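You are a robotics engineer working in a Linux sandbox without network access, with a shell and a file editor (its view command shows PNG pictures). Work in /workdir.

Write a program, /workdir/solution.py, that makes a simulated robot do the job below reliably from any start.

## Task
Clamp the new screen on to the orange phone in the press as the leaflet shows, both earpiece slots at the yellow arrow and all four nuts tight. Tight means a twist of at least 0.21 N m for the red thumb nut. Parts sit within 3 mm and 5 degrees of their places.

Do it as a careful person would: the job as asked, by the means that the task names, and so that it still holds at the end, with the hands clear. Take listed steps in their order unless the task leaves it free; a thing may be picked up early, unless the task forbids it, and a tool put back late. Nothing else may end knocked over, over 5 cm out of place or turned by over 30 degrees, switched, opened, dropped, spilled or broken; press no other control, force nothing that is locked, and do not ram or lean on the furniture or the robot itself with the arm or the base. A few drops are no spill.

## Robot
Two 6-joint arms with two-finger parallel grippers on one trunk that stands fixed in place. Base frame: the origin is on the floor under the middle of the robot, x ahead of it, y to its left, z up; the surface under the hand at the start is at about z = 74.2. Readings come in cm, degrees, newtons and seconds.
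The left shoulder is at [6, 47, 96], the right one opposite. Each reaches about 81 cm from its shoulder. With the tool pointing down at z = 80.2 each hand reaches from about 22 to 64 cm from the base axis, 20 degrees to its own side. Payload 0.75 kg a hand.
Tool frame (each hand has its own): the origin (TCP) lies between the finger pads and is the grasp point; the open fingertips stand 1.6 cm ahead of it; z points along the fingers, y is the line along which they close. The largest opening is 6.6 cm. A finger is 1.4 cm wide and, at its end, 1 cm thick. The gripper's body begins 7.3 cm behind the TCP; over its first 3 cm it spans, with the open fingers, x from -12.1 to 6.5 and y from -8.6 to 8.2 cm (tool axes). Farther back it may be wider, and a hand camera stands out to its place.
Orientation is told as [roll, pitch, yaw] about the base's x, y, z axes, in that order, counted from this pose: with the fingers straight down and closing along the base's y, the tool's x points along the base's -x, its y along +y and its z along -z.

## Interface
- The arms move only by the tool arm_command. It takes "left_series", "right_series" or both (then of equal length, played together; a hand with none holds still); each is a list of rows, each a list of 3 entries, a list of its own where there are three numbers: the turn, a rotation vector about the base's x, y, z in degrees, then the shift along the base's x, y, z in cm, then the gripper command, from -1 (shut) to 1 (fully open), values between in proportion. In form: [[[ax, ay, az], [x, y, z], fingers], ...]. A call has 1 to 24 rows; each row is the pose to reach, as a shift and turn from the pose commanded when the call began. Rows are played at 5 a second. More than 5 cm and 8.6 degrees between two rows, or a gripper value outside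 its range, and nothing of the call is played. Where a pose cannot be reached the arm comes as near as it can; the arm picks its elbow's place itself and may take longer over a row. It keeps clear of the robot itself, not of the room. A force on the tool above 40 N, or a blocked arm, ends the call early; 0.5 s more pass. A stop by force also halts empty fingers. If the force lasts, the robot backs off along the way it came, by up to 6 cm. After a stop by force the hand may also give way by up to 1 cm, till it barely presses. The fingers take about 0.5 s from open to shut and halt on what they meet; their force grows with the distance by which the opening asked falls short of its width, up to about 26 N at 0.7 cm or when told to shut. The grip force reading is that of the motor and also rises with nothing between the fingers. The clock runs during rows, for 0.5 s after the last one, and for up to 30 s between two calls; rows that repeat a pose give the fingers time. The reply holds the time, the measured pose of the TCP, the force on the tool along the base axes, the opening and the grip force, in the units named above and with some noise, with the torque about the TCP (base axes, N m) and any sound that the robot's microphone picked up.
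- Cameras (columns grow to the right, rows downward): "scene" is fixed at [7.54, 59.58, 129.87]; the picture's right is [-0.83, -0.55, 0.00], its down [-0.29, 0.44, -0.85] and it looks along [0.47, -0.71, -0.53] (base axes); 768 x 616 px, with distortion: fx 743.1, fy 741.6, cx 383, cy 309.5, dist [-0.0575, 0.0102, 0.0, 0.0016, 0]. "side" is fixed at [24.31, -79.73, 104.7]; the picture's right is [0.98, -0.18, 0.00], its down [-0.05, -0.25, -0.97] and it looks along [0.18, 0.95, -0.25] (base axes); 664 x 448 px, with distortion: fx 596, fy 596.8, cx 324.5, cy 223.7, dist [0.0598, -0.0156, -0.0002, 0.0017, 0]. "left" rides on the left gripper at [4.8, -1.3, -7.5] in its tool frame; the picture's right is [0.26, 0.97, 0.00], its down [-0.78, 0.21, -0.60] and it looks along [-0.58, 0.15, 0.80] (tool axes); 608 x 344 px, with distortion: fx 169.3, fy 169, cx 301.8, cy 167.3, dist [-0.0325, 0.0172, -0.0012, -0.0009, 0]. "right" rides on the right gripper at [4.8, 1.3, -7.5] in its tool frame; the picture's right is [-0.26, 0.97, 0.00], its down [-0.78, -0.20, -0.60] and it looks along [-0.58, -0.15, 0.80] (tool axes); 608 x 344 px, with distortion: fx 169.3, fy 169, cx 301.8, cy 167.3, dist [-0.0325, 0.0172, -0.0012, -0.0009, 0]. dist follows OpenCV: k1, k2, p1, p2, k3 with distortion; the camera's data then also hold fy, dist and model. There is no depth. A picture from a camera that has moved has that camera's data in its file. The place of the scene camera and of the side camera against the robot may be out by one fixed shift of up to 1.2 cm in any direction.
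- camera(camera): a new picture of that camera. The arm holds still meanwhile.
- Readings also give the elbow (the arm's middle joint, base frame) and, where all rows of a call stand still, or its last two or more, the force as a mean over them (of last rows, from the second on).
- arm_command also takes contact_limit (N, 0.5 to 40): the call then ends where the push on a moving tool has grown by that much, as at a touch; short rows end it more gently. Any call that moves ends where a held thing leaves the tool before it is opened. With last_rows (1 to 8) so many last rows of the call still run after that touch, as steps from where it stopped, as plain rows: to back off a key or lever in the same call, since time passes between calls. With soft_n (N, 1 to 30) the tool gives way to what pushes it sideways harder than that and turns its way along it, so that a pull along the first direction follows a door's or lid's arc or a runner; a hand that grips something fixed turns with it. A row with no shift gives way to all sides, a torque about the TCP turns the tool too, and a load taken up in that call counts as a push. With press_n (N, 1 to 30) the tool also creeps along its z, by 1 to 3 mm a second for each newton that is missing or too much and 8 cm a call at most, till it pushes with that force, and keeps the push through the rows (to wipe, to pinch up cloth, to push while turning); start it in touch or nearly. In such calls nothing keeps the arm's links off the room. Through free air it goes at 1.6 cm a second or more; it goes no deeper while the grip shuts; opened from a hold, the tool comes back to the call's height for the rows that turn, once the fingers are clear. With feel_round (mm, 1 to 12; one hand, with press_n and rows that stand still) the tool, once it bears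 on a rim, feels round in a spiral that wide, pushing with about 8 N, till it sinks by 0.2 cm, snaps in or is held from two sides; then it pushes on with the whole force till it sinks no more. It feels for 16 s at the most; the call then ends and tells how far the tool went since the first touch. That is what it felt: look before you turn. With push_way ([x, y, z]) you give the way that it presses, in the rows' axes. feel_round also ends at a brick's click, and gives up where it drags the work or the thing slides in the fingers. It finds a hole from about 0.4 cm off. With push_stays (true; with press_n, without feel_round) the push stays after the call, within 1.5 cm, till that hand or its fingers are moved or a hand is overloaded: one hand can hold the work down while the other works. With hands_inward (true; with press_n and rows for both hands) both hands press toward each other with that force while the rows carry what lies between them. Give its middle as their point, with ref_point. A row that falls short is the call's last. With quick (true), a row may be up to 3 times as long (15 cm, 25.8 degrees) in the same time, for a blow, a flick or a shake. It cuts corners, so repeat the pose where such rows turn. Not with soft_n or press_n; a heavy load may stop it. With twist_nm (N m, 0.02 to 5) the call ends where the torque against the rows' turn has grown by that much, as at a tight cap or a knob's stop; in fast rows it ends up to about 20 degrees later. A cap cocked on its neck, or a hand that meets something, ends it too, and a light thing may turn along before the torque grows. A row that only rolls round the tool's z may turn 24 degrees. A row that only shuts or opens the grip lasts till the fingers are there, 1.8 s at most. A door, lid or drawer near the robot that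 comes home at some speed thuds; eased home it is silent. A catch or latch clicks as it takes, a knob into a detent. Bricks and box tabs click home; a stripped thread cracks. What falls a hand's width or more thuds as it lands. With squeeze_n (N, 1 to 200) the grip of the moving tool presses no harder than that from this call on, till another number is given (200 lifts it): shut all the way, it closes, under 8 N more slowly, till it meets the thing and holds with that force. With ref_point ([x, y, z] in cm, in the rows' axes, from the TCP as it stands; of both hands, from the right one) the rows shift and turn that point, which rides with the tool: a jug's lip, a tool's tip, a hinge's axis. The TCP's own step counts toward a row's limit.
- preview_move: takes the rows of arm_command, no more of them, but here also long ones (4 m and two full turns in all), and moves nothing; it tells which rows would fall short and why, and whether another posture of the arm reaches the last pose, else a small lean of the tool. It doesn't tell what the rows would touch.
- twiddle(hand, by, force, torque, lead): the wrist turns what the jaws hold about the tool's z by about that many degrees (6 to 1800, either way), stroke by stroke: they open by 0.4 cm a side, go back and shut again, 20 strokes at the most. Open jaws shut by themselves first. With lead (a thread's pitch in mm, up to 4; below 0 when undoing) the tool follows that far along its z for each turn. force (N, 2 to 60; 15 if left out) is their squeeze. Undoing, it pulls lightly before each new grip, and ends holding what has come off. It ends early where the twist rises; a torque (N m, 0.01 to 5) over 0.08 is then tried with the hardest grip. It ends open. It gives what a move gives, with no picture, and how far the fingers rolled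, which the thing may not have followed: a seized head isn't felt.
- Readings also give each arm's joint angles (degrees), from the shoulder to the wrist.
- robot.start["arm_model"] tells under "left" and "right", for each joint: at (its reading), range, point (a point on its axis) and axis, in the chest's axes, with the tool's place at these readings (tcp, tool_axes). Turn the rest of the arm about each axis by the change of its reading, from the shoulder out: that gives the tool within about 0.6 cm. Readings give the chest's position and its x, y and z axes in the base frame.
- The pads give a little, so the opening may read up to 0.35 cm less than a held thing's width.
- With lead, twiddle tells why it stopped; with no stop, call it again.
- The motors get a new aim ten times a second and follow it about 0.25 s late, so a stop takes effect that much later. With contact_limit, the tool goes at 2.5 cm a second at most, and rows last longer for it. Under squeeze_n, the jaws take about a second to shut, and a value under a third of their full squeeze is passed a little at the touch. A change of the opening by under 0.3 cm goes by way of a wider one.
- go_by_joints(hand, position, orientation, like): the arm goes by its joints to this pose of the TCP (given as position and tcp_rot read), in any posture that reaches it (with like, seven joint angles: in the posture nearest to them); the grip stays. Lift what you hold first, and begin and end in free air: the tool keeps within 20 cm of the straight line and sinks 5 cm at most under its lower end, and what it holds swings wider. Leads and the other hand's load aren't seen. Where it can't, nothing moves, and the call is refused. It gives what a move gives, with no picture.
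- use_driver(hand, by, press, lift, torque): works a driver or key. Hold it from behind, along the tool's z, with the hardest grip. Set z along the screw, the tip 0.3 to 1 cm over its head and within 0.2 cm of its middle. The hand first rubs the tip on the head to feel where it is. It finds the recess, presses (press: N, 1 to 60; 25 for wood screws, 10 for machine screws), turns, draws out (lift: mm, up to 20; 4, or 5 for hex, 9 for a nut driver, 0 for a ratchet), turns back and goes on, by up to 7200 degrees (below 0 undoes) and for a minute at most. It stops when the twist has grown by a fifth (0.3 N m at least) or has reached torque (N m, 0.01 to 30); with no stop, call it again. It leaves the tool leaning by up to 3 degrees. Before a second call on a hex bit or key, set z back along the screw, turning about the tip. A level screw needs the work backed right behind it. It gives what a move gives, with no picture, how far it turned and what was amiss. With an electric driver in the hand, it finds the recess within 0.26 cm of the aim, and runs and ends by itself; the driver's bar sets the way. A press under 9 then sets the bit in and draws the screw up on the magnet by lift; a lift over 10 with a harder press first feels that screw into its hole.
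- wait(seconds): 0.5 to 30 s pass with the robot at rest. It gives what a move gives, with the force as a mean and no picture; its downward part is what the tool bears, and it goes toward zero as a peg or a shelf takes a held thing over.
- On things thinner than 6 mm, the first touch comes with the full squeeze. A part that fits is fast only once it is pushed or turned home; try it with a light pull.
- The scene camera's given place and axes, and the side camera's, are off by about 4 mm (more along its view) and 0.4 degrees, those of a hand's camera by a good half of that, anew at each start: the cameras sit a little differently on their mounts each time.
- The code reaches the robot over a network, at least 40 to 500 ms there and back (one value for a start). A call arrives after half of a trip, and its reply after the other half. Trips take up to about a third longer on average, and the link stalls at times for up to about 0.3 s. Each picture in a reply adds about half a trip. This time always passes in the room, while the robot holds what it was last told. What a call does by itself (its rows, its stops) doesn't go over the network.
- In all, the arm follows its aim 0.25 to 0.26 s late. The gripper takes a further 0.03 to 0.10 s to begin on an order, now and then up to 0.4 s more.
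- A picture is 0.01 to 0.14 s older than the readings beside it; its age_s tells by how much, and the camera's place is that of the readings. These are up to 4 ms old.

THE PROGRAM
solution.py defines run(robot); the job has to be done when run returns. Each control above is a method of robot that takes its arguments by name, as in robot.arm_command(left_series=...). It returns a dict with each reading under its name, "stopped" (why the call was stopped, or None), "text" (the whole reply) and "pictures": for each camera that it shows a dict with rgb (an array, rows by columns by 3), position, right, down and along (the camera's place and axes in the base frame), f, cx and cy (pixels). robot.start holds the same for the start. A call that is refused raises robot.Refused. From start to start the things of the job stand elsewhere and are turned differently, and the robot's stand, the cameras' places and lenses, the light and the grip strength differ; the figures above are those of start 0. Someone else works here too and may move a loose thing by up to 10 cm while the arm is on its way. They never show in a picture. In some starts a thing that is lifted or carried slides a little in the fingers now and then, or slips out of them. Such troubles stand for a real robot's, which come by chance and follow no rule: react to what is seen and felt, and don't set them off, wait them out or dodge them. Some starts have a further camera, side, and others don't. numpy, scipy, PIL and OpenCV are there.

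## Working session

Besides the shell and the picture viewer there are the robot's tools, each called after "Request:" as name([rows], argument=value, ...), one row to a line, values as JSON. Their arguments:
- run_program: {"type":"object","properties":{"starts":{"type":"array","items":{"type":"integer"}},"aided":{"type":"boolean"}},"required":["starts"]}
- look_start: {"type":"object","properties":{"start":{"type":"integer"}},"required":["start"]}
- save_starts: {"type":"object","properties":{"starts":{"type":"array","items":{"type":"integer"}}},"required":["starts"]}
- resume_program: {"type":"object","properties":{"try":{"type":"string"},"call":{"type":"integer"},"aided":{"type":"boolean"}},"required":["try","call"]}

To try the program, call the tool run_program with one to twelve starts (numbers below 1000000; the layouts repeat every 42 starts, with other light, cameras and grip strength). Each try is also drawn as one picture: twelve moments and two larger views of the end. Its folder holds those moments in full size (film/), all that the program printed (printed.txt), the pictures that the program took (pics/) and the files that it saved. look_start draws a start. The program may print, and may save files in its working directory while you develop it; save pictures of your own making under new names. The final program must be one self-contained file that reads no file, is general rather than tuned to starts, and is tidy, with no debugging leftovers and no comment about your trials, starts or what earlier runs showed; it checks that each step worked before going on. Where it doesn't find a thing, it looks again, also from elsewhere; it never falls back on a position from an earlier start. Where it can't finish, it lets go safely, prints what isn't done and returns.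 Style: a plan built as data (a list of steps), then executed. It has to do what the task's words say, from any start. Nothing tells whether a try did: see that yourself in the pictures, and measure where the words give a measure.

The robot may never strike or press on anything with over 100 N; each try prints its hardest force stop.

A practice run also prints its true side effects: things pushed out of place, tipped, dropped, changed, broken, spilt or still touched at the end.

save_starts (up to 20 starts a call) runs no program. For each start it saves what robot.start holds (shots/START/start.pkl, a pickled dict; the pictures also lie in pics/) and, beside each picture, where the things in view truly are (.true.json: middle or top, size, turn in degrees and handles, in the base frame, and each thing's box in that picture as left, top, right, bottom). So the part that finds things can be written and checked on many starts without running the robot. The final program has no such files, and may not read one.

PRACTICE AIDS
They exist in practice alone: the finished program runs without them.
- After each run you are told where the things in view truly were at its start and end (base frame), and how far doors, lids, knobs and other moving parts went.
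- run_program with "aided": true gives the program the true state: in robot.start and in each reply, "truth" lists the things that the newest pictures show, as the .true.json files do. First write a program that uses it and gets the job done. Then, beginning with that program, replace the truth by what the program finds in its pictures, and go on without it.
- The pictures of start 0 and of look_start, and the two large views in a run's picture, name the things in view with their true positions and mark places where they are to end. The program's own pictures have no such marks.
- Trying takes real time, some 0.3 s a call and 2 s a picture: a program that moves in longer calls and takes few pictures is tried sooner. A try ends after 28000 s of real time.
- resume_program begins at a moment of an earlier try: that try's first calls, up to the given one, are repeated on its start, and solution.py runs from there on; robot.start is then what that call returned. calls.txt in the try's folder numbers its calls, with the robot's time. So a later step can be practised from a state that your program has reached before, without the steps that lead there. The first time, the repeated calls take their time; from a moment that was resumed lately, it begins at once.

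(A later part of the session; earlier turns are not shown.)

```bash
cd /workdir && cat src/80_hands.py
```

```text
# ------------------------------------------------------------------ skills

NUDGED = np.array([0.25, 0.25, 0.02, 0.1, 0.1, 1.5])    # how far a loose thing may shift unnoticed,
SLID = np.array([0.15, 0.03, 0.15, 0.6, 2.0, 0.6])      # a held one (in the tool's axes),
JOSTLED = np.array([0.04, 0.04, 0.0, 0.0, 0.0, 0.2])    # the press,
SHOVED = np.array([1.0, 1.0, 0.0, 0.0, 0.0, 4.0])       # the press after a slip of the fingers,
SETTLED = np.array([0.02, 0.02, 0.02, 0.1, 0.1, 0.1])   # and a thing in the press
OUTPOSTS = ((36, 16, 93, -25, 0), (44, 14, 90, -75, 12), (38, 4, 89, 10, 0))
FAR_OUTPOSTS = ((50, 24, 90, -40, 15), (40, 30, 90, 60, 0), (52, 8, 91, -40, 30), (34, 10, 91, 150, 0))


class Trouble(Exception):
    """A step didn't work out."""


@dataclass
class Seat:
    """A place in the press, the height of the ledge beside it, where to hover over it, and its play."""
    place: np.ndarray
    ledge: float
    hover: float
    play: float


SEATS = {'phone': Seat(flat(0, 0, 1.85, 0), DECK, 0.8, 0.18), 'screen': Seat(flat(0, 0, 2.4, 0), 2.68, 0.55, 0.2),
         'plate': Seat(flat(0, 0, 2.9, 0), DECK, 2.1, 0.25)}
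STUD_SEATS = [Seat(flat(x, y, 4.58, 0), 4.0, 0.5, 0.16) for x, y in STUDS]


def outpost(hand, x, y, z, yaw, lean=0):
    """A tool pose given for the left hand, or its mirror image for the right one."""
    side = 1 if hand == 'left' else -1
    return pose(turn([0, 0, side * yaw]) @ turn([0, -lean, 0]) @ DOWN_TOOL, (x, side * y, z))


def corners_of(part):
    """Points of a part that tell whether it is in its place."""
    return np.c_[box(-5.5, 5.5, -3, 3), np.zeros(4)] if part.period else np.array([(0, 0, 0), (0, 0, 1.0)])


class Hands:
    """Moving about, finding things, picking them up and setting them down."""

    def __init__(self, robot):
        self.world = World()
        self.arms = {hand: Arm(robot, hand, self.world) for hand in ('left', 'right')}
        self.eyes = Eyes(robot, self.world, self.arms)
        self.parked = set()
        self.seated = {}  # the things in the press, with their seats
        self.handled = {}  # the things that have been taken up, with the seats they are meant for
        self.mat = None   # the part of the table that is known to be level and clear of other work
        self.view, self.press_seen = None, False  # the last look of a hand's camera

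    # ---- moving about

    def room(self, *without):
        return Room(self.world, self.eyes.known - set(without))

    def active(self):
        return [arm for arm in self.arms.values() if arm not in self.parked]

    def park(self, arm):
        if arm not in self.parked:
            self.travel(arm, outpost(arm.hand, 30, 40, 97, -35), alone=False)
            self.parked.add(arm)

    def rise(self, arm, height):
        arm.line(raised(arm.place(), height), pace=0.8)

    def travel(self, arm, goal, alone=True):
        """Go to a pose by the joints, rising over what is in the way, and come down on it from above."""
        if alone:
            for other in self.active():
                if other is not arm:
                    self.park(other)
        self.parked.discard(arm)
        room, opening = self.room(arm.holds), max(arm.width, arm.opening)
        load = [(solid, self.world.place(arm.holds, arm.tool)) for solid in PARTS[arm.holds].solids] if arm.holds else []
        end, pace = arm.solve(goal), 2.0 if arm.holds else 3.5
        count = int(max(np.abs(end - arm.q).max() / 2.2, np.linalg.norm(gap(arm.place(), goal)[:3])) / pace) + 3
        shares = np.linspace(0, 1, count + 1)
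        shares = 0.5 * shares + 0.25 * (1 - np.cos(np.pi * shares))
        tools = [arm.place(arm.q + share * (end - arm.q)) for share in shares]
        lifts = np.array([next((lift for lift in np.arange(0, 16, 0.7)
                                if room.clearance(raised(tool, lift), opening, load) > 1.4), 16) for tool in tools])
        spots = np.array([tool[:3, 3] for tool in tools])
        apart = np.linalg.norm(spots[:, None] - spots, axis=2)
        lifts = np.maximum((lifts - 0.7 * np.maximum(apart - 2.5, 0)).max(1), 0)
        if lifts[0] > 0.3:
            arm.line(raised(tools[0], lifts[0]), pace=1.5, hold=0)
            self.check(arm)
        arm.follow([arm.solve(raised(tool, lift)) for tool, lift in zip(tools[1:], lifts[1:])])
        self.check(arm)
        if lifts[-1] > 0.3:
            arm.line(goal)
            self.check(arm)

    @staticmethod
    def check(arm):
        if arm.stopped:
            raise Trouble(f'the {arm.hand} arm was stopped: {arm.stopped}')

    # ---- looking

    def watch(self, arm, name):
        """Look with a hand's camera at the press, and at the thing in hand or ahead; that must be where believed."""
        view = self.view = self.eyes.look(arm.camera)
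        self.world.loosen('press', JOSTLED)
        self.press_seen = 'press' in self.eyes.known and self.watch_press(view, name)
        spread = SLID if name == arm.holds else SETTLED if name in self.seated else NUDGED
        for scale in (1, 3):
            self.world.loosen(name, scale * spread)
            if self.eyes.track(view, name):
                return
        if name in self.seated and not self.press_seen:
            name = 'press'
        if name != arm.holds:
            self.forget(name)
        raise Trouble(f'the {name} is not where it was')

    def watch_press(self, view, but):
        """Follow the press and the things in it but one; tells whether any of them was seen."""
        if self.eyes.shows(view, 'press') < 0.12:
            seen = False
        else:
            seen = self.eyes.track(view, 'press') or self.eyes.regain_press(view, SHOVED)
        for name in self.seated:
            if name != but and PARTS[name] in (PLATE, NUT) and self.eyes.shows(view, name) > 0.5:
                self.world.loosen(name, SETTLED)
                seen = self.eyes.track(view, name) or seen
        return seen

    def review(self, view, but):
        """Bring the other loose things in plain view up to date."""
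        for name in sorted(self.eyes.known - set(self.seated) - {but, 'press', 'rest'}):
            if self.eyes.shows(view, name) > 0.7:
                self.world.loosen(name, NUDGED)
                if not self.eyes.track(view, name):
                    self.eyes.search(view, name, [(self.world.place(name)[:3, 3], 12, LYING)])

    def align(self, arm, name, goal, points, tolerance, move):
        """Move till some points of the tool meet a goal that is worked out anew after each look."""
        def miss():
            misses = carry(goal(), points) - carry(arm.place(), points)
            return max(np.linalg.norm(misses[:, :2], axis=1).max(), np.abs(misses[:, 2]).max() / 3.5)

        for _ in range(3):
            self.watch(arm, name)
            first = miss()
            for attempt in range(6):
                if miss() < tolerance * (1 + 0.15 * attempt):
                    break
                move(goal())
                self.check(arm)
            if first < 0.8:
                break
        if miss() > 0.5:
            raise Trouble(f'the {arm.hand} hand does not come to its place by the {name}')

    def forget(self, name):
        self.eyes.known.discard(name)
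        self.seated.pop(name, None)
        self.world.rehang(name, None)

    def areas(self, name):
        """Where a thing that isn't known may be."""
        areas = [((50, 0, TABLE), 45, LYING)]
        if name == 'screen':
            areas = [((50, 0, TABLE + level), 45, PERCHED) for level in (REST_HEIGHT, 0)]
        if name in self.world.values and name != 'press':
            x, y, z = self.world.place(name)[:3, 3]
            areas += [((x, y, level), 8, ASKEW) for level in np.arange(TABLE + 0.6, min(z + 0.6, TABLE + 5.5), 1.1)]
        return areas

    def vantages(self, outposts):
        """Views from the fixed cameras, with the arms out of the way, and then from both hands."""
        for arm in self.active():
            self.park(arm)
        for camera in self.eyes.fixed:
            yield self.eyes.look(camera)
        for arm, post in product(self.arms.values(), outposts):
            self.travel(arm, outpost(arm.hand, *post))
            view = self.eyes.look(arm.camera)
            self.eyes.sight_fingers(view)
            yield view

    def views_nearby(self):
        for arm in self.active():
            for _ in range(2):
                self.rise(arm, 4)
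                yield self.eyes.look(arm.camera)

    def find(self, name):
        """Look for a thing from one place after another, unless it is known."""
        if name in self.eyes.known:
            return
        for view in chain(self.views_nearby(), self.vantages(OUTPOSTS + FAR_OUTPOSTS)):
            if 'press' in self.eyes.known:
                self.watch_press(view, name)
            if name == 'press' and self.handled:
                self.eyes.regain_press(view, 4 * SHOVED)
            else:
                self.eyes.search(view, name, self.areas(name))
            if name in self.eyes.known:
                return
        raise Trouble(f'the {name} is nowhere to be seen')

    # ---- picking up and setting down

    def ledge(self, name):
        """The height of what the fingertips come down on beside a thing."""
        place = self.world.place(name, 'press')
        if (np.abs(place[:2, 3]) > (8.6, 6)).any():
            return TABLE
        return TABLE + (SEATS[name].ledge if name in SEATS else min(carry(place, NUT.cloud)[:, 2].min(), 4.0))

    def note_rest(self):
        """The screen's rest can't be seen under it, but shows in how high it lies."""
        screen = self.world.place('screen')
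        if 'screen' not in self.handled and screen[2, 3] > TABLE + REST_HEIGHT / 2:
            self.world.put('rest', None, flat(*screen[:2, 3], TABLE, yaw_of(screen)), LYING)
            self.eyes.known.add('rest')

    def pick(self, leg, name, seat):
        """Take a thing up, unless a close look shows that it lies in its seat already."""
        arm, grip, hold = leg.arm, leg.grip, leg.grip.hold
        self.seated.pop(name, None)
        self.world.rehang(name, None)
        self.eyes.turn_round(name, leg.twin)

        def goal(lift=0.0):
            return raised(resting(self.world.place(name) @ grip.take, hold.opening, self.ledge(name)), lift)

        top = carry(self.world.place(name), PARTS[name].cloud)[:, 2].max()
        hover = top + 0.5 - tip_heights(goal(), hold.opening).min()
        arm.opening = hold.opening
        self.travel(arm, goal(hover + 3))
        self.watch(arm, name)
        self.review(self.view, name)
        if self.eyes.lead.get(name, 0) < 0:
            raise Trouble(f'the {name} lies the other way round')
        arm.line(goal(hover))
        self.check(arm)
        tips = [(0, side * hold.width / 2 * bool(PARTS[name].period), 1.6) for side in (1, -1)]
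        self.align(arm, name, lambda: goal(hover), tips, 0.15, arm.settle)
        if self.sits(name, seat):
            return
        arm.line(goal(0.3), pace=0.5)
        for _ in range(3):
            arm.line(goal(), pace=0.5, free=False)
            self.watch(arm, name)
            if gap(goal(), arm.place())[2] < 0.12:
                break
        self.mark('down', arm, name, goal())
        if np.linalg.norm(gap(goal(), arm.place())[:3]) > 0.6:
            raise Trouble(f'the fingers did not get round the {name}')
        arm.grip(SHUT, hold.squeeze)
        if name == 'screen':
            self.note_rest()
        self.handled[name] = seat
        self.world.rehang(name, arm.tool)
        squaring = gap(inv(grip.take), inv(grip.keep))
        self.world.loosen(name, (0.1, 0.2, 0.1, 1.5, 1.5, 2.0) + 0.3 * np.abs(squaring))
        self.world.values[name] = self.world.values[name] @ grip.take @ inv(grip.keep)
        arm.holds, arm.hold = name, hold
        self.rise(arm, 2.0)
        self.check_hold(arm)
        self.mark('lifted', arm, name, goal())

    def check_hold(self, arm):
        name = arm.holds
        self.check(arm)
        if abs(arm.width - arm.hold.width) > 0.5:
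            raise Trouble(f'the {name} is not in the hand')
        self.watch(arm, name)
        if tip_heights(self.world.place(arm.tool, name), arm.width).max() > arm.hold.ceiling + 0.1:
            raise Trouble(f'the {name} hangs too low in the fingers')

    def misfit(self, name, seat):
        """How far a thing is from a seat in the press: sideways, and upward."""
        place, part = self.world.place(name, 'press'), PARTS[name]
        if part.period:
            place = spun(place, wrap(yaw_of(place), 360 / len(TWINS[part])) - yaw_of(place))
        misses = carry(place, corners_of(part)) - carry(seat.place, corners_of(part))
        return np.linalg.norm(misses[:, :2], axis=1).max(), misses[:, 2].max()

    def sits(self, name, seat):
        """Whether a thing lies in a seat; if so, it counts as a part of the press from now on."""
        aside, above = self.misfit(name, seat)
        screwed_on = PARTS[name] is NUT and aside < 0.6 and above < -0.3
        if (aside < seat.play + 0.05 or screwed_on) and -1.3 < above < 0.2:
            self.world.rehang(name, 'press')
            self.seated[name] = seat
        return name in self.seated

    def lower(self, arm, seat):
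        """Bring the held thing down on its seat in the press."""
        name = arm.holds
        part = PARTS[name]
        twins = [spun(seat.place, angle) for angle in TWINS[part]]
        keep = self.world.place(arm.tool, name)
        tools = np.array([self.world.place('press') @ twin @ keep for twin in twins])
        cost, k = easiest(arm, tools, self.room(name), arm.width + 0.6)
        if cost == np.inf:
            raise Trouble(f'the {name} cannot be seated as it is held')

        def goal(lift=0.0):
            tool = self.world.place('press') @ twins[k] @ self.world.place(arm.tool, name)
            return resting(raised(tool, lift), arm.width, TABLE + seat.ledge + 0.3 * (lift > 0))

        self.travel(arm, goal(seat.hover + 2.0))
        self.check_hold(arm)
        if arm.strain([goal()])[0] == np.inf:
            raise Trouble(f'the {name} cannot be seated as it is held')
        if not self.press_seen:
            self.forget('press')
            raise Trouble('the press is not where it was')
        for _ in range(5):
            arm.line(goal(seat.hover))
            self.check(arm)
            points = carry(self.world.place(name, arm.tool), corners_of(part))
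            self.align(arm, name, lambda: goal(seat.hover), points, 0.08, arm.settle)
            self.mark('hover', arm, name, goal())
            arm.line(raised(goal(), -0.25), pace=0.4, free=False)
            self.check(arm)
            if gap(goal(), arm.place())[2] > 0.15:
                self.mark('jiggle', arm, name, goal())
                arm.jiggle()
                self.check(arm)
            self.watch(arm, name)
            self.mark('seated', arm, name, goal())
            if self.misfit(name, seat)[0] < seat.play and gap(goal(), arm.place())[2] < 0.25:
                return
        raise Trouble(f'the {name} does not go into its place')

    def let_go(self, arm):
        name, arm.holds = arm.holds, None
        self.world.rehang(name, None)
        arm.grip(min(WIDEST, arm.width + 1.0))
        self.rise(arm, 3.5)
        return name

    def set_aside(self, arm):
        """Lay the held thing down on the mat, where it can be taken up well for its seat."""
        name, seat, arms = arm.holds, self.handled[arm.holds], self.arms.values()
        part, room, keep, lie = PARTS[name], self.room(name), self.world.place(arm.tool, name), np.eye(4)
        if arm.hold is TIPPING:  # on its side, from where another quarter turn stands it up
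            part, lie = NUT_ON_SIDE, min((spun(ON_SIDE, a) for a in range(0, 360, 5)), key=lambda m: (m @ keep)[2, 2])
            nexts = [Leg(0.0, other, replace(grip, keep=spun(ON_SIDE, twin) @ grip.keep), 0)
                     for other, grip, twin in product(arms, GRIPS[NUT], (90, 270)) if grip.lean in (-50, -45, 40)]
        else:
            nexts = ways_to_put(arms, part, self.world.place('press') @ seat.place, room)
        held = [Leg(0.0, arm, Grip(arm.hold, 0, lie @ keep, lie @ keep, 0.0), 0)]
        spots, start = room.free_spots(part, self.mat), self.world.place(name)
        spot = relayed_carry(part, start, held, nexts, spots, room)[2]
        spot = relayed_carry(part, start, held, held, spots, room)[2] if spot is None else spot
        if spot is None:
            raise Trouble(f'there is no room to set the {name} down')
        tool = resting(spot @ lie @ keep, arm.width, TABLE)
        self.travel(arm, raised(tool, 2.5))
        self.check_hold(arm)
        tool = resting(spot @ lie @ self.world.place(arm.tool, name), arm.width, TABLE)
        arm.line(raised(tool, -0.25), pace=0.5, free=False)
        place = self.world.place(name) @ inv(lie)
        self.let_go(arm)
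        self.world.put(name, None, flat(*place[:2, 3], TABLE, yaw_of(place)) @ lie, (0.5, 0.5, *LYING[2:5], 3))
        self.watch(arm, name)
        self.mark('aside', arm, name, arm.place())

    def mark(self, *details):
        pass
```

```bash
cd /workdir && cat src/10_geo.py src/20_parts.py src/30_vision.py
```

```text
from dataclasses import dataclass, replace
from itertools import chain, product
from typing import Callable

import cv2
import numpy as np
from scipy.optimize import least_squares
from scipy.spatial import ConvexHull
from scipy.spatial.transform import Rotation

# Lengths are in cm, angles in degrees, forces in N.  A pose is a 4x4 matrix.

# ---------------------------------------------------------------- geometry

UP = np.array([0.0, 0.0, 1.0])
DOWN_TOOL = np.diag([-1.0, 1.0, -1.0])


def turn(vector):
    return cv2.Rodrigues(np.radians(np.asarray(vector, float)))[0]


def turn_vector(matrix):
    return Rotation.from_matrix(matrix).as_rotvec(degrees=True)


def pose(rot=None, at=(0, 0, 0)):
    m = np.eye(4)
    if rot is not None:
        m[:3, :3] = rot
    m[:3, 3] = at
    return m


def flat(x, y, z, yaw):
    return pose(turn([0, 0, yaw]), (x, y, z))


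def inv(m):
    return pose(m[:3, :3].T, -m[:3, :3].T @ m[:3, 3])


def carry(m, points):
    return np.asarray(points, float) @ m[:3, :3].T + m[:3, 3]


def nudged(m, step):
    """The pose shifted by step[:3] and turned about its own origin by step[3:] (outer axes)."""
    return pose(turn(step[3:]) @ m[:3, :3], m[:3, 3] + step[:3])


def gap(a, b):
    """The step that nudges pose a to pose b."""
    return np.r_[b[:3, 3] - a[:3, 3], turn_vector(b[:3, :3] @ a[:3, :3].T)]


def lever(point, pivot):
    """Maps a nudge about the pivot to the nudge of something that lies at the point."""
    m = np.eye(6)
    m[:3, 3:] = np.radians(np.cross(np.eye(3), point - pivot).T)
    return m


def raised(m, height):
    return pose(m[:3, :3], m[:3, 3] + height * UP)


def spun(m, angle):
    return m @ flat(0, 0, 0, angle)


def yaw_of(m):
    return np.degrees(np.arctan2(m[1, 0], m[0, 0]))


def tilt_of(m):
    return np.degrees(np.arccos(min(1.0, abs(m[2, 2]))))


def wrap(angle, period=360.0):
    return (angle + period / 2) % period - period / 2


def unit(v):
    v = np.asarray(v, float)
    return v / np.maximum(np.linalg.norm(v, axis=-1, keepdims=True), 1e-9)


def squared_up(matrix):
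    u, _, vt = np.linalg.svd(matrix)
    return u @ vt


def box(x0, x1, y0, y1, radius=0.0):
    """Counter-clockwise outline of a rectangle, with round corners if a radius is given."""
    corners = [(x1, y1, 0), (x0, y1, 90), (x0, y0, 180), (x1, y0, 270)]
    if not radius:
        return np.array([c[:2] for c in corners], float)
    points = []
    for x, y, start in corners:
        middle = np.radians(start + 45)
        centre = np.array([x, y]) - radius * np.sign([np.cos(middle), np.sin(middle)])
        angles = np.radians(start + np.array([0, 30, 60, 90]))
        points += list(centre + radius * np.c_[np.cos(angles), np.sin(angles)])
    return np.array(points)


def ring(x, y, radius, count=16):
    angles = np.arange(count) * 2 * np.pi / count
    return np.c_[x + radius * np.cos(angles), y + radius * np.sin(angles)]


def prism(outline, bottom, top):
    return np.vstack([np.c_[outline, np.full(len(outline), z)] for z in (bottom, top)])


def skin(outline, bottom, top):
    """Points about a centimetre apart over the sides and the top of an upright prism."""
    rim = np.vstack([np.linspace(a, b, int(np.linalg.norm(b - a)) + 1, endpoint=False)
                     for a, b in zip(outline, np.roll(outline, -1, 0))])
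    middle = rim.mean(0)
    layers = [(rim, z) for z in np.linspace(bottom, top, int(top - bottom) + 2)]
    layers += [(middle + share * (rim[::2] - middle), top) for share in (0.3, 0.65) if len(rim) > 12]
    return np.vstack([np.c_[points, np.full(len(points), z)] for points, z in layers])


class Solid:
    """A convex body."""

    def __init__(self, corners):
        self.corners = np.asarray(corners, float)
        self.planes = np.unique(ConvexHull(self.corners).equations.round(5), axis=0)

    def hides(self, eye, points):
        """Which points lie behind the body, seen from the eye (all in the body's frame)."""
        start = self.planes[:, :3] @ eye + self.planes[:, 3]
        rate = (points - eye) @ self.planes[:, :3].T
        at = -start / np.where(np.abs(rate) < 1e-9, 1e-9, rate)
        enter = np.where(rate < 0, at, 0).max(1)
        leave = np.where(rate >= 0, at, 0.995).min(1)
        return enter < np.minimum(leave, 0.995)

    def clearance(self, points):
        return (points @ self.planes[:, :3].T + self.planes[:, 3]).max(1)


def hidden(eye, points, bodies):
    """Which points lie behind one of some bodies (solid, pose), seen from the eye."""
    behind = np.zeros(len(points), bool)
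    for solid, place in bodies:
        back = inv(place)
        behind |= solid.hides(carry(back, eye), carry(back, points))
    return behind

# ------------------------------------------------------------------- parts
# Each part has its origin in the middle of its underside and its x along its length,
# toward the earpiece slot (on the press: toward the arrow).

TABLE = 74.2
BRIGHT = np.array([1, 1, 1]) / 3
REDDER = np.array([1.0, 0, 0])
WARMER = np.array([0.6, 0, -0.6])
RUDDIER = np.array([0.7, -0.35, -0.35])
YELLOWER = np.array([0, 0.8, -0.8])


class Outline:
    """A closed line in a level plane, across which a mix of the colours falls outward.

    With a bottom it is the silhouette of an upright prism."""

    def __init__(self, corners, top, mix, bottom=None, spacing=0.3, weight=1.0):
        points, normals = [], []
        for a, b in zip(corners, np.roll(corners, -1, 0)):
            length = np.linalg.norm(b - a)
            along = (b - a) / length
            trim = 0.12 if length > 0.7 else 0.0
            count = max(1, round((length - 2 * trim) / spacing))
            for s in trim + (np.arange(count) + 0.5) / count * (length - 2 * trim):
                points.append([*(a + s * along), top])
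                normals.append([along[1], -along[0], 0])
        self.points, self.normals = np.array(points), np.array(normals)
        self.corners, self.mix, self.bottom, self.weight = corners, mix, bottom, weight

    def seen_from(self, eye):
        points, normals, ways = self.points, self.normals, np.cross(UP, self.normals)
        if self.bottom is not None:
            top = points[0, 2]
            facing = ((eye - points) * normals).sum(1) > 0
            upper, lower = facing != (eye[2] > top), facing != (eye[2] < self.bottom)
            points = np.vstack([points[upper], points[lower] + (self.bottom - top) * UP])
            normals = np.vstack([normals[upper] + UP, normals[lower] - UP])
            ways = np.vstack([ways[upper], ways[lower]])
            rungs = int((top - self.bottom) / 0.3) - 1
            if rungs > 2 and facing.any():
                rays = self.corners - eye[:2]
                ahead = rays.mean(0)
                angles = np.arctan2(rays @ [-ahead[1], ahead[0]], rays @ ahead)
                for k, sign in ((angles.argmax(), 1), (angles.argmin(), -1)):
                    heights = np.linspace(self.bottom + 0.2, top - 0.2, rungs)
                    points = np.vstack([points, np.c_[np.tile(self.corners[k], (rungs, 1)), heights]])
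                    normals = np.vstack([normals, np.tile(sign * unit([-rays[k, 1], rays[k, 0], 0]), (rungs, 1))])
                    ways = np.vstack([ways, np.tile(UP, (rungs, 1))])
        return points, normals, np.tile(self.mix, (len(points), 1)), np.full(len(points), self.weight), ways


class Post:
    """The two flanks of an upright cylinder."""

    def __init__(self, x, y, radius, bottom, top, mix, count=6):
        self.points = np.c_[np.tile([x, y], (count, 1)), np.linspace(bottom, top, count)]
        self.radius, self.mix = radius, mix

    def seen_from(self, eye):
        side = unit(np.cross(UP, eye - self.points))
        normals = np.vstack([side, -side])
        count = len(normals)
        return (np.tile(self.points, (2, 1)) + self.radius * normals, normals,
                np.tile(self.mix, (count, 1)), np.ones(count), np.tile(UP, (count, 1)))


class Strokes:
    """Straight stretches of a dark body's silhouette."""

    def __init__(self, stretches, inside):
        points, ways = [], []
        for a, b in np.array(stretches, float):
            count = round(np.linalg.norm(b - a) / 0.25)
            points += [a + (b - a) * (k + 1) / (count + 1) for k in range(count)]
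            ways += [unit(b - a)] * count
        self.points, self.ways, self.inside = np.array(points), np.array(ways), np.array(inside)

    def seen_from(self, eye):
        normals = unit(np.cross(self.ways, eye - self.points))
        normals *= np.sign(((self.points - self.inside) * normals).sum(1))[:, None]
        count = len(normals)
        return self.points, normals, np.tile(-BRIGHT, (count, 1)), np.ones(count), self.ways


class Frozen:
    """Edges that have been worked out for one place of the eye."""

    def __init__(self, place, points, normals, mixes, weights, ways):
        self.columns = carry(place, points), normals @ place[:3, :3].T, mixes, weights, ways @ place[:3, :3].T

    def seen_from(self, eye):
        return self.columns


class Part:
    """The edges that a part shows, and its bulk as upright prisms (outline, bottom, top)."""

    def __init__(self, outlines, bulk=(), period=360.0, opaque=None, screens=()):
        self.outlines = outlines
        self.period = period    # the least turn after which it looks the same; 0 if it is round
        self.screens = screens  # bodies that hide its own outlines
        self.solids = [Solid(prism(*block)) for block in bulk]
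        self.opaque = self.solids if opaque is None else opaque
        self.cloud = np.vstack([np.zeros((1, 3))] + [skin(*block) for block in bulk])
        self.radius = np.linalg.norm(self.cloud[:, :2], axis=1).max()

    def edges(self, eye):
        """Points, outward normals, colour mixes, weights and directions of the edges that the eye sees."""
        columns = [np.concatenate(c) for c in zip(*(o.seen_from(eye) for o in self.outlines))]
        seen = np.ones(len(columns[0]), bool)
        for solid in self.screens:
            seen &= ~solid.hides(eye, columns[0])
        return [c[seen] for c in columns]


DECK = 1.5
STUD_TOP = 4.7
STUDS = np.array([(5.05, 4.45), (-5.05, -4.45), (-5.05, 4.45), (5.05, -4.45)])
STUD_BULK = [(ring(x, y, 0.38, 8), DECK, STUD_TOP) for x, y in STUDS]
BRACKET_BULK = [(box(*sorted((sx * x0, sx * 6.75)), *sorted((sy * y0, sy * 3.45))), DECK, 2.25)
                for sx in (1, -1) for sy in (1, -1) for x0, y0 in ((5.15, 2.95), (6.25, 1.85))]
PRESS_BULK = [(box(-8.6, 8.6, -6, 6), 0, DECK)] + STUD_BULK
PRESS = Part([Outline(box(-8.6, 8.6, -5.98, 5.98), DECK, REDDER),
              Outline(np.array([(8.535, 0), (7.09, 1.66), (7.09, -1.66)]), DECK, WARMER, spacing=0.15),
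              Outline(box(-6.07, 6.07, -2.735, 2.735), DECK + 0.14, -BRIGHT)]
             + [Post(x, y, 0.387, DECK + 0.3, DECK + 1.3, -BRIGHT) for x, y in STUDS],
             PRESS_BULK, screens=[Solid(prism(*block)) for block in STUD_BULK + BRACKET_BULK])
PHONE = Part([Outline(box(-6.2, 6.2, -2.91, 2.91, 0.6), 0.8, WARMER, bottom=0.5),
              Outline(box(2.075, 4.677, 0.0, 1.975), 0.59, REDDER),
              Outline(box(-4.353, 1.315, -2.08, 2.08), 0.56, -BRIGHT),
              Outline(box(-4.63, 1.95, -1.517, -1.035), 0.53, WARMER)],
             [(box(-6.2, 6.2, -2.9, 2.9), 0, 0.8)])
SCREEN = Part([Outline(box(-6.2, 6.2, -2.9, 2.9, 0.6), 0.5, REDDER, bottom=0.31),
               Outline(box(-5.097, 5.097, -2.597, 2.597), 0.5, -BRIGHT)],
              [(box(-6.2, 6.2, -2.9, 2.9), 0, 0.5)], period=180.0)
HANDLE_BULK = (box(-2.5, 2.5, -0.85, 0.85), 1.2, 3.6)
HANDLE_EDGE = Outline(box(-2.56, 2.56, -0.871, 0.871, 0.27), 3.6, -BRIGHT, bottom=1.42, spacing=0.2)
HANDLE = Part([HANDLE_EDGE], [HANDLE_BULK], period=180.0)  # all of the clear plate that shows well over the press
PLATE = Part([Outline(box(-7, 7, -5.6, 5.6, 0.5), 1.2, 1.5 * WARMER, bottom=0.47, weight=0.6), HANDLE_EDGE],
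             [(box(-7, 7, -5.6, 5.6), 0, 1.2), HANDLE_BULK], period=180.0,
             opaque=HANDLE.solids, screens=[Solid(prism(box(-2.3, 2.3, -0.7, 0.7), 1.6, 3.4))])
NUT = Part([Outline(ring(0, 0, 1.385, 32), 1.7, RUDDIER, bottom=0.48),
            Outline(ring(0, 0, 0.8, 20), 0.48, YELLOWER, bottom=0.0, weight=0.7)]
           + [Outline(ring(0, 0, 0.422, 12), z, -REDDER, weight=0.7) for z in (0.0, 1.7)],
           [(ring(0, 0, 1.4, 12), 0, 1.7)], period=0.0,
           screens=[Solid(prism(ring(0, 0, 1.34), 0.49, 1.69)), Solid(prism(ring(0, 0, 0.77), 0.01, 0.5))])
UPSIDE_DOWN = pose(turn([180, 0, 0]), (0, 0, 1.7))  # a nut that has tumbled, in a level frame under it
ON_SIDE = pose(turn([90, 0, 0]), (0, 1.1, 1.35))
NUT_ON_SIDE = Part([], [(box(-1.4, 1.4, -0.6, 1.1), 0, 2.8)])
REST = Part([], [(box(-5, 5, -2.8, 2.8), 0, 1.2)])
# ------------------------------------------------------------------ vision

MOUNT = {hand: pose(squared_up(np.array([[-0.2555 * s, -0.7755, -0.5775],
                                         [0.967, -0.205 * s, -0.153 * s],
                                         [0.0, -0.5975, 0.802]])), at)
         for hand, s, at in (('right', 1, (4.77, 1.26, -7.49)), ('left', -1, (4.76, -1.29, -7.59)))}
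FINGER_TIP = Solid([(x, y, 1.8) for x in (0.9, -0.5) for y in (-0.12, 0.45)]
                   + [(x, y, -3) for x in (2.25, -1.7) for y in (-0.12, 1.9)])
FINGER_ROOT = Solid([(x, y, z) for y in (-0.12, 2.5)
                     for x, z in ((2.25, -3), (-1.7, -3), (2.95, -4.2), (2.95, -5.2), (2.2, -6.5), (-1.9, -6.5))])
CARRIAGE = Solid(prism(box(-1.9, 2.3, -0.12, 6.0), -7.6, -6.4))


def finger_solids(opening):
    """The fingers' bodies with their places in the tool's frame."""
    places = [pose(np.diag([1.0, s, 1.0]), (0, s * opening / 2, 0)) for s in (1, -1)]
    return [(solid, place) for place in places for solid in (FINGER_TIP, FINGER_ROOT, CARRIAGE)]


def finger_edges(opening):
    """The silhouettes of the fingers' ends, as a part in the tool's frame."""
    line = np.array([(-0.94, 0.195, -1), (-0.055, -0.03, 1.6), (0.893, -0.01, 1.6), (0.862, 0.25, 1.6),
                     (1.4, 1.317, -1), (0.8, 0.25, 0.3)]) + (0, opening / 2, 0) + (-0.035, 0, -0.04)
    return Part([Strokes([c[0:2], c[1:3], c[3:5]], c[5]) for c in (line, line * (1, -1, 1))])


class View:
    """A picture, the best guess of its camera's pose, and the bodies that block its sight."""

    def __init__(self, picture, camera=None):
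        self.camera = camera
        self.rgb = picture['rgb'].astype(np.float32)
        self.focal = np.array([picture['f'], picture.get('fy', picture['f'])])
        self.centre = np.array([picture['cx'], picture['cy']])
        self.dist = picture.get('dist', np.zeros(5))
        axes = squared_up(np.c_[picture['right'], picture['down'], picture['along']])
        self.told = pose(axes, picture['position'])
        self.pose = self.told
        self.blocks = []  # (solid, its pose in the camera's frame)

    def pixels(self, points):
        local = carry(inv(self.pose), points)
        depth = np.maximum(local[..., 2], 0.05)
        x, y = np.clip(local[..., 0] / depth, -3, 3), np.clip(local[..., 1] / depth, -3, 3)
        k1, k2, p1, p2, k3 = self.dist
        r = x * x + y * y
        scale = 1 + r * (k1 + r * (k2 + r * k3))
        bent = np.stack([x * scale + 2 * p1 * x * y + p2 * (r + 2 * x * x),
                         y * scale + p1 * (r + 2 * y * y) + 2 * p2 * x * y], -1)
        return bent * self.focal + self.centre

    def sees(self, points, also=()):
        """Which points are in the picture and hidden by nothing; also: more (solid, world pose)."""
        at = self.pixels(points)
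        local = carry(inv(self.pose), points)
        seen = (local[:, 2] > 1) & (at > 3).all(1) & (at < np.array(self.rgb.shape[1::-1]) - 4).all(1)
        seen[seen] = ~hidden(np.zeros(3), local[seen], self.blocks) & ~hidden(self.pose[:3, 3], points[seen], also)
        return seen

    def colours(self, at, smooth=cv2.INTER_LINEAR):
        at = at.astype(np.float32)
        return cv2.remap(self.rgb, at[..., 0], at[..., 1], smooth, borderMode=cv2.BORDER_REPLICATE)


def scan(view, part, centre, reach, lie, yaws, cell=0.25, keep=3):
    """The likeliest poses of a part within reach of a point: it lies as given, turned by one of the yaws."""
    span = int(np.ceil(reach / cell))
    margin = int(np.ceil(np.linalg.norm(carry(lie, part.cloud)[:, :2], axis=1).max() / cell)) + 3
    steps = np.arange(-span - margin, span + margin + 1) * cell
    grid = np.stack([*np.meshgrid(steps, steps), np.zeros((len(steps),) * 2)], -1) + centre
    slopes, maps = {}, {}

    def edge_map(level, mix, sector):
        if level not in slopes:
            points = grid + level * 0.2 * UP
            image = cv2.GaussianBlur(view.colours(view.pixels(points)), (0, 0), 0.6)
            coarse = points[::2, ::2]
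            seen = view.sees(coarse.reshape(-1, 3)).reshape(coarse.shape[:2]).astype(np.uint8)
            seen = cv2.erode(cv2.resize(seen, image.shape[:2], interpolation=cv2.INTER_NEAREST), np.ones((3, 3)))
            slopes[level] = (*np.gradient(image, axis=(1, 0)), seen > 0)
        if (level, mix, sector) not in maps:
            across, along, seen = slopes[level]
            gx, gy = across @ np.float32(mix), along @ np.float32(mix)
            c, s = np.cos(sector * np.pi / 12), np.sin(sector * np.pi / 12)
            fall = -(gx * c + gy * s) - np.abs(gy * c - gx * s)
            score = cv2.dilate(np.clip(fall / 9, 0, 1).astype(np.float32), np.ones((2, 2)))
            score = np.where(seen, cv2.blur(score, (2, 2), anchor=(0, 0)), np.float32(0.3))
            maps[level, mix, sector] = score
        return maps[level, mix, sector]

    size = 2 * span + 1
    scores = np.zeros((len(yaws), size, size), np.float32)
    for total, yaw in zip(scores, yaws):
        place, eye = flat(0, 0, 0, yaw) @ lie, view.pose[:3, 3] - centre
        points, normals, mixes, weights, ways = part.edges(carry(inv(place), eye))
        every = 2 if len(points) > 150 else 1
        points = carry(place, points[::every])
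        across = np.cross(ways[::every] @ place[:3, :3].T, points - eye)
        across *= np.sign((across @ place[:3, :3] * normals[::every]).sum(1))[:, None]
        sectors = np.round(np.arctan2(across[:, 1], across[:, 0]) * 12 / np.pi).astype(int) % 24
        cells = np.round(points[:, :2] / cell).astype(int) + margin
        weights = weights[::every] / weights[::every].sum()
        for (i, j), z, mix, sector, weight in zip(cells, points[:, 2], mixes[::every], sectors, weights):
            total += np.float32(weight) * edge_map(round(z / 0.2), tuple(mix), sector)[j:j + size, i:i + size]
    found = []
    for _ in range(keep):
        k, j, i = np.unravel_index(scores.argmax(), scores.shape)
        found.append(flat(centre[0] + (i - span) * cell, centre[1] + (j - span) * cell, centre[2], yaws[k]) @ lie)
        alike = np.abs(wrap(np.asarray(yaws) - yaws[k], part.period or 360)) < 25
        scores[alike, max(0, j - 4):j + 5, max(0, i - 4):i + 5] = 0
    return found


class Fit:
    """A part's pose in a view, how well its edges bear it out, and what they tell (information)."""

    def __init__(self, place, match, count, total, information):
        self.place, self.information = place, information
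        self.match = match                     # the share of the edges in view that were found
        self.count, self.total = count, total  # edges found, and all that the part has

    def worth(self):
        return self.match * self.count


def edge_offsets(view, at, along, across, mixes, reach):
    """How far across its line each edge is found (pixels), and how strong it is there."""
    steps = np.arange(-reach - 1.5, reach + 1.6, 0.5)
    line = at[:, None] + across[:, None] * steps[:, None]
    profile = sum((view.colours(line + shift * along[:, None], cv2.INTER_CUBIC) * mixes[:, None]).sum(2)
                  for shift in (-1, 0, 1)) / 3
    fall, steps = profile[:, :-4] - profile[:, 4:], steps[2:-2]
    rows = np.arange(len(at))
    peak = (fall[:, 1:-1] >= fall[:, :-2]) & (fall[:, 1:-1] >= fall[:, 2:])
    merit = np.minimum(fall, 25 + 0.15 * fall) * np.exp(-0.5 * (steps / (1.2 * reach)) ** 2)
    best = np.argmax(np.where(peak, merit[:, 1:-1], -1e3), 1) + 1
    before, top, after = fall[rows, best - 1], fall[rows, best], fall[rows, best + 1]
    fine = np.clip(0.5 * (before - after) / np.minimum(before - 2 * top + after, -1e-6), -1, 1)
    return steps[best] + 0.5 * fine, np.where(peak[rows, best - 1], top, 0)


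def fit_edges(view, part, start, expected, spread, reaches=(6, 4, 2.5, 2, 1.5), also=()):
    """Fit a part's pose to the edges, under a prior of the given mean and covariance."""
    place, firmness = start, np.linalg.inv(spread)
    for reach in reaches:
        edges = part.edges(carry(inv(place), view.pose[:3, 3]))
        seen = view.sees(carry(place, edges[0]), also)
        if seen.sum() < 8:
            return Fit(place, 0.0, 0, len(seen), np.zeros((6, 6)))
        points, normals, mixes, weights, ways = (column[seen] for column in edges)
        at = view.pixels(carry(place, points))
        along = unit(view.pixels(carry(place, points + 0.02 * ways)) - at)
        across = np.c_[along[:, 1], -along[:, 0]]
        across *= np.sign(((view.pixels(carry(place, points + 0.02 * normals)) - at) * across).sum(1))[:, None]
        offsets, strength = edge_offsets(view, at, along, across, mixes, reach)
        goal = at + across * offsets[:, None]
        trust = weights * np.clip((strength - 4) / 12, 0, 1)

        def misses(m):
            return ((view.pixels(carry(m, points)) - goal) * across).sum(1)

        base = misses(place)
        slope = np.stack([(misses(nudged(place, 0.01 * e)) - base) / 0.01 for e in np.eye(6)], 1)
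        off, step = gap(expected, place), np.zeros(6)
        for scale in np.geomspace(reach, max(0.35, reach / 5), 6):
            weight = trust / (1 + ((base + slope @ step) / scale) ** 2) ** 2 / max(0.7, scale) ** 2
            information = slope.T @ (slope * weight[:, None])
            step = -np.linalg.solve(information + firmness, slope.T @ (weight * base) + firmness @ off)
        place = nudged(place, step)
    good = (np.abs(misses(place)) < 0.8) & (strength > 6)
    return Fit(place, weights[good].sum() / weights.sum(), int(good.sum()), len(seen), information)
```

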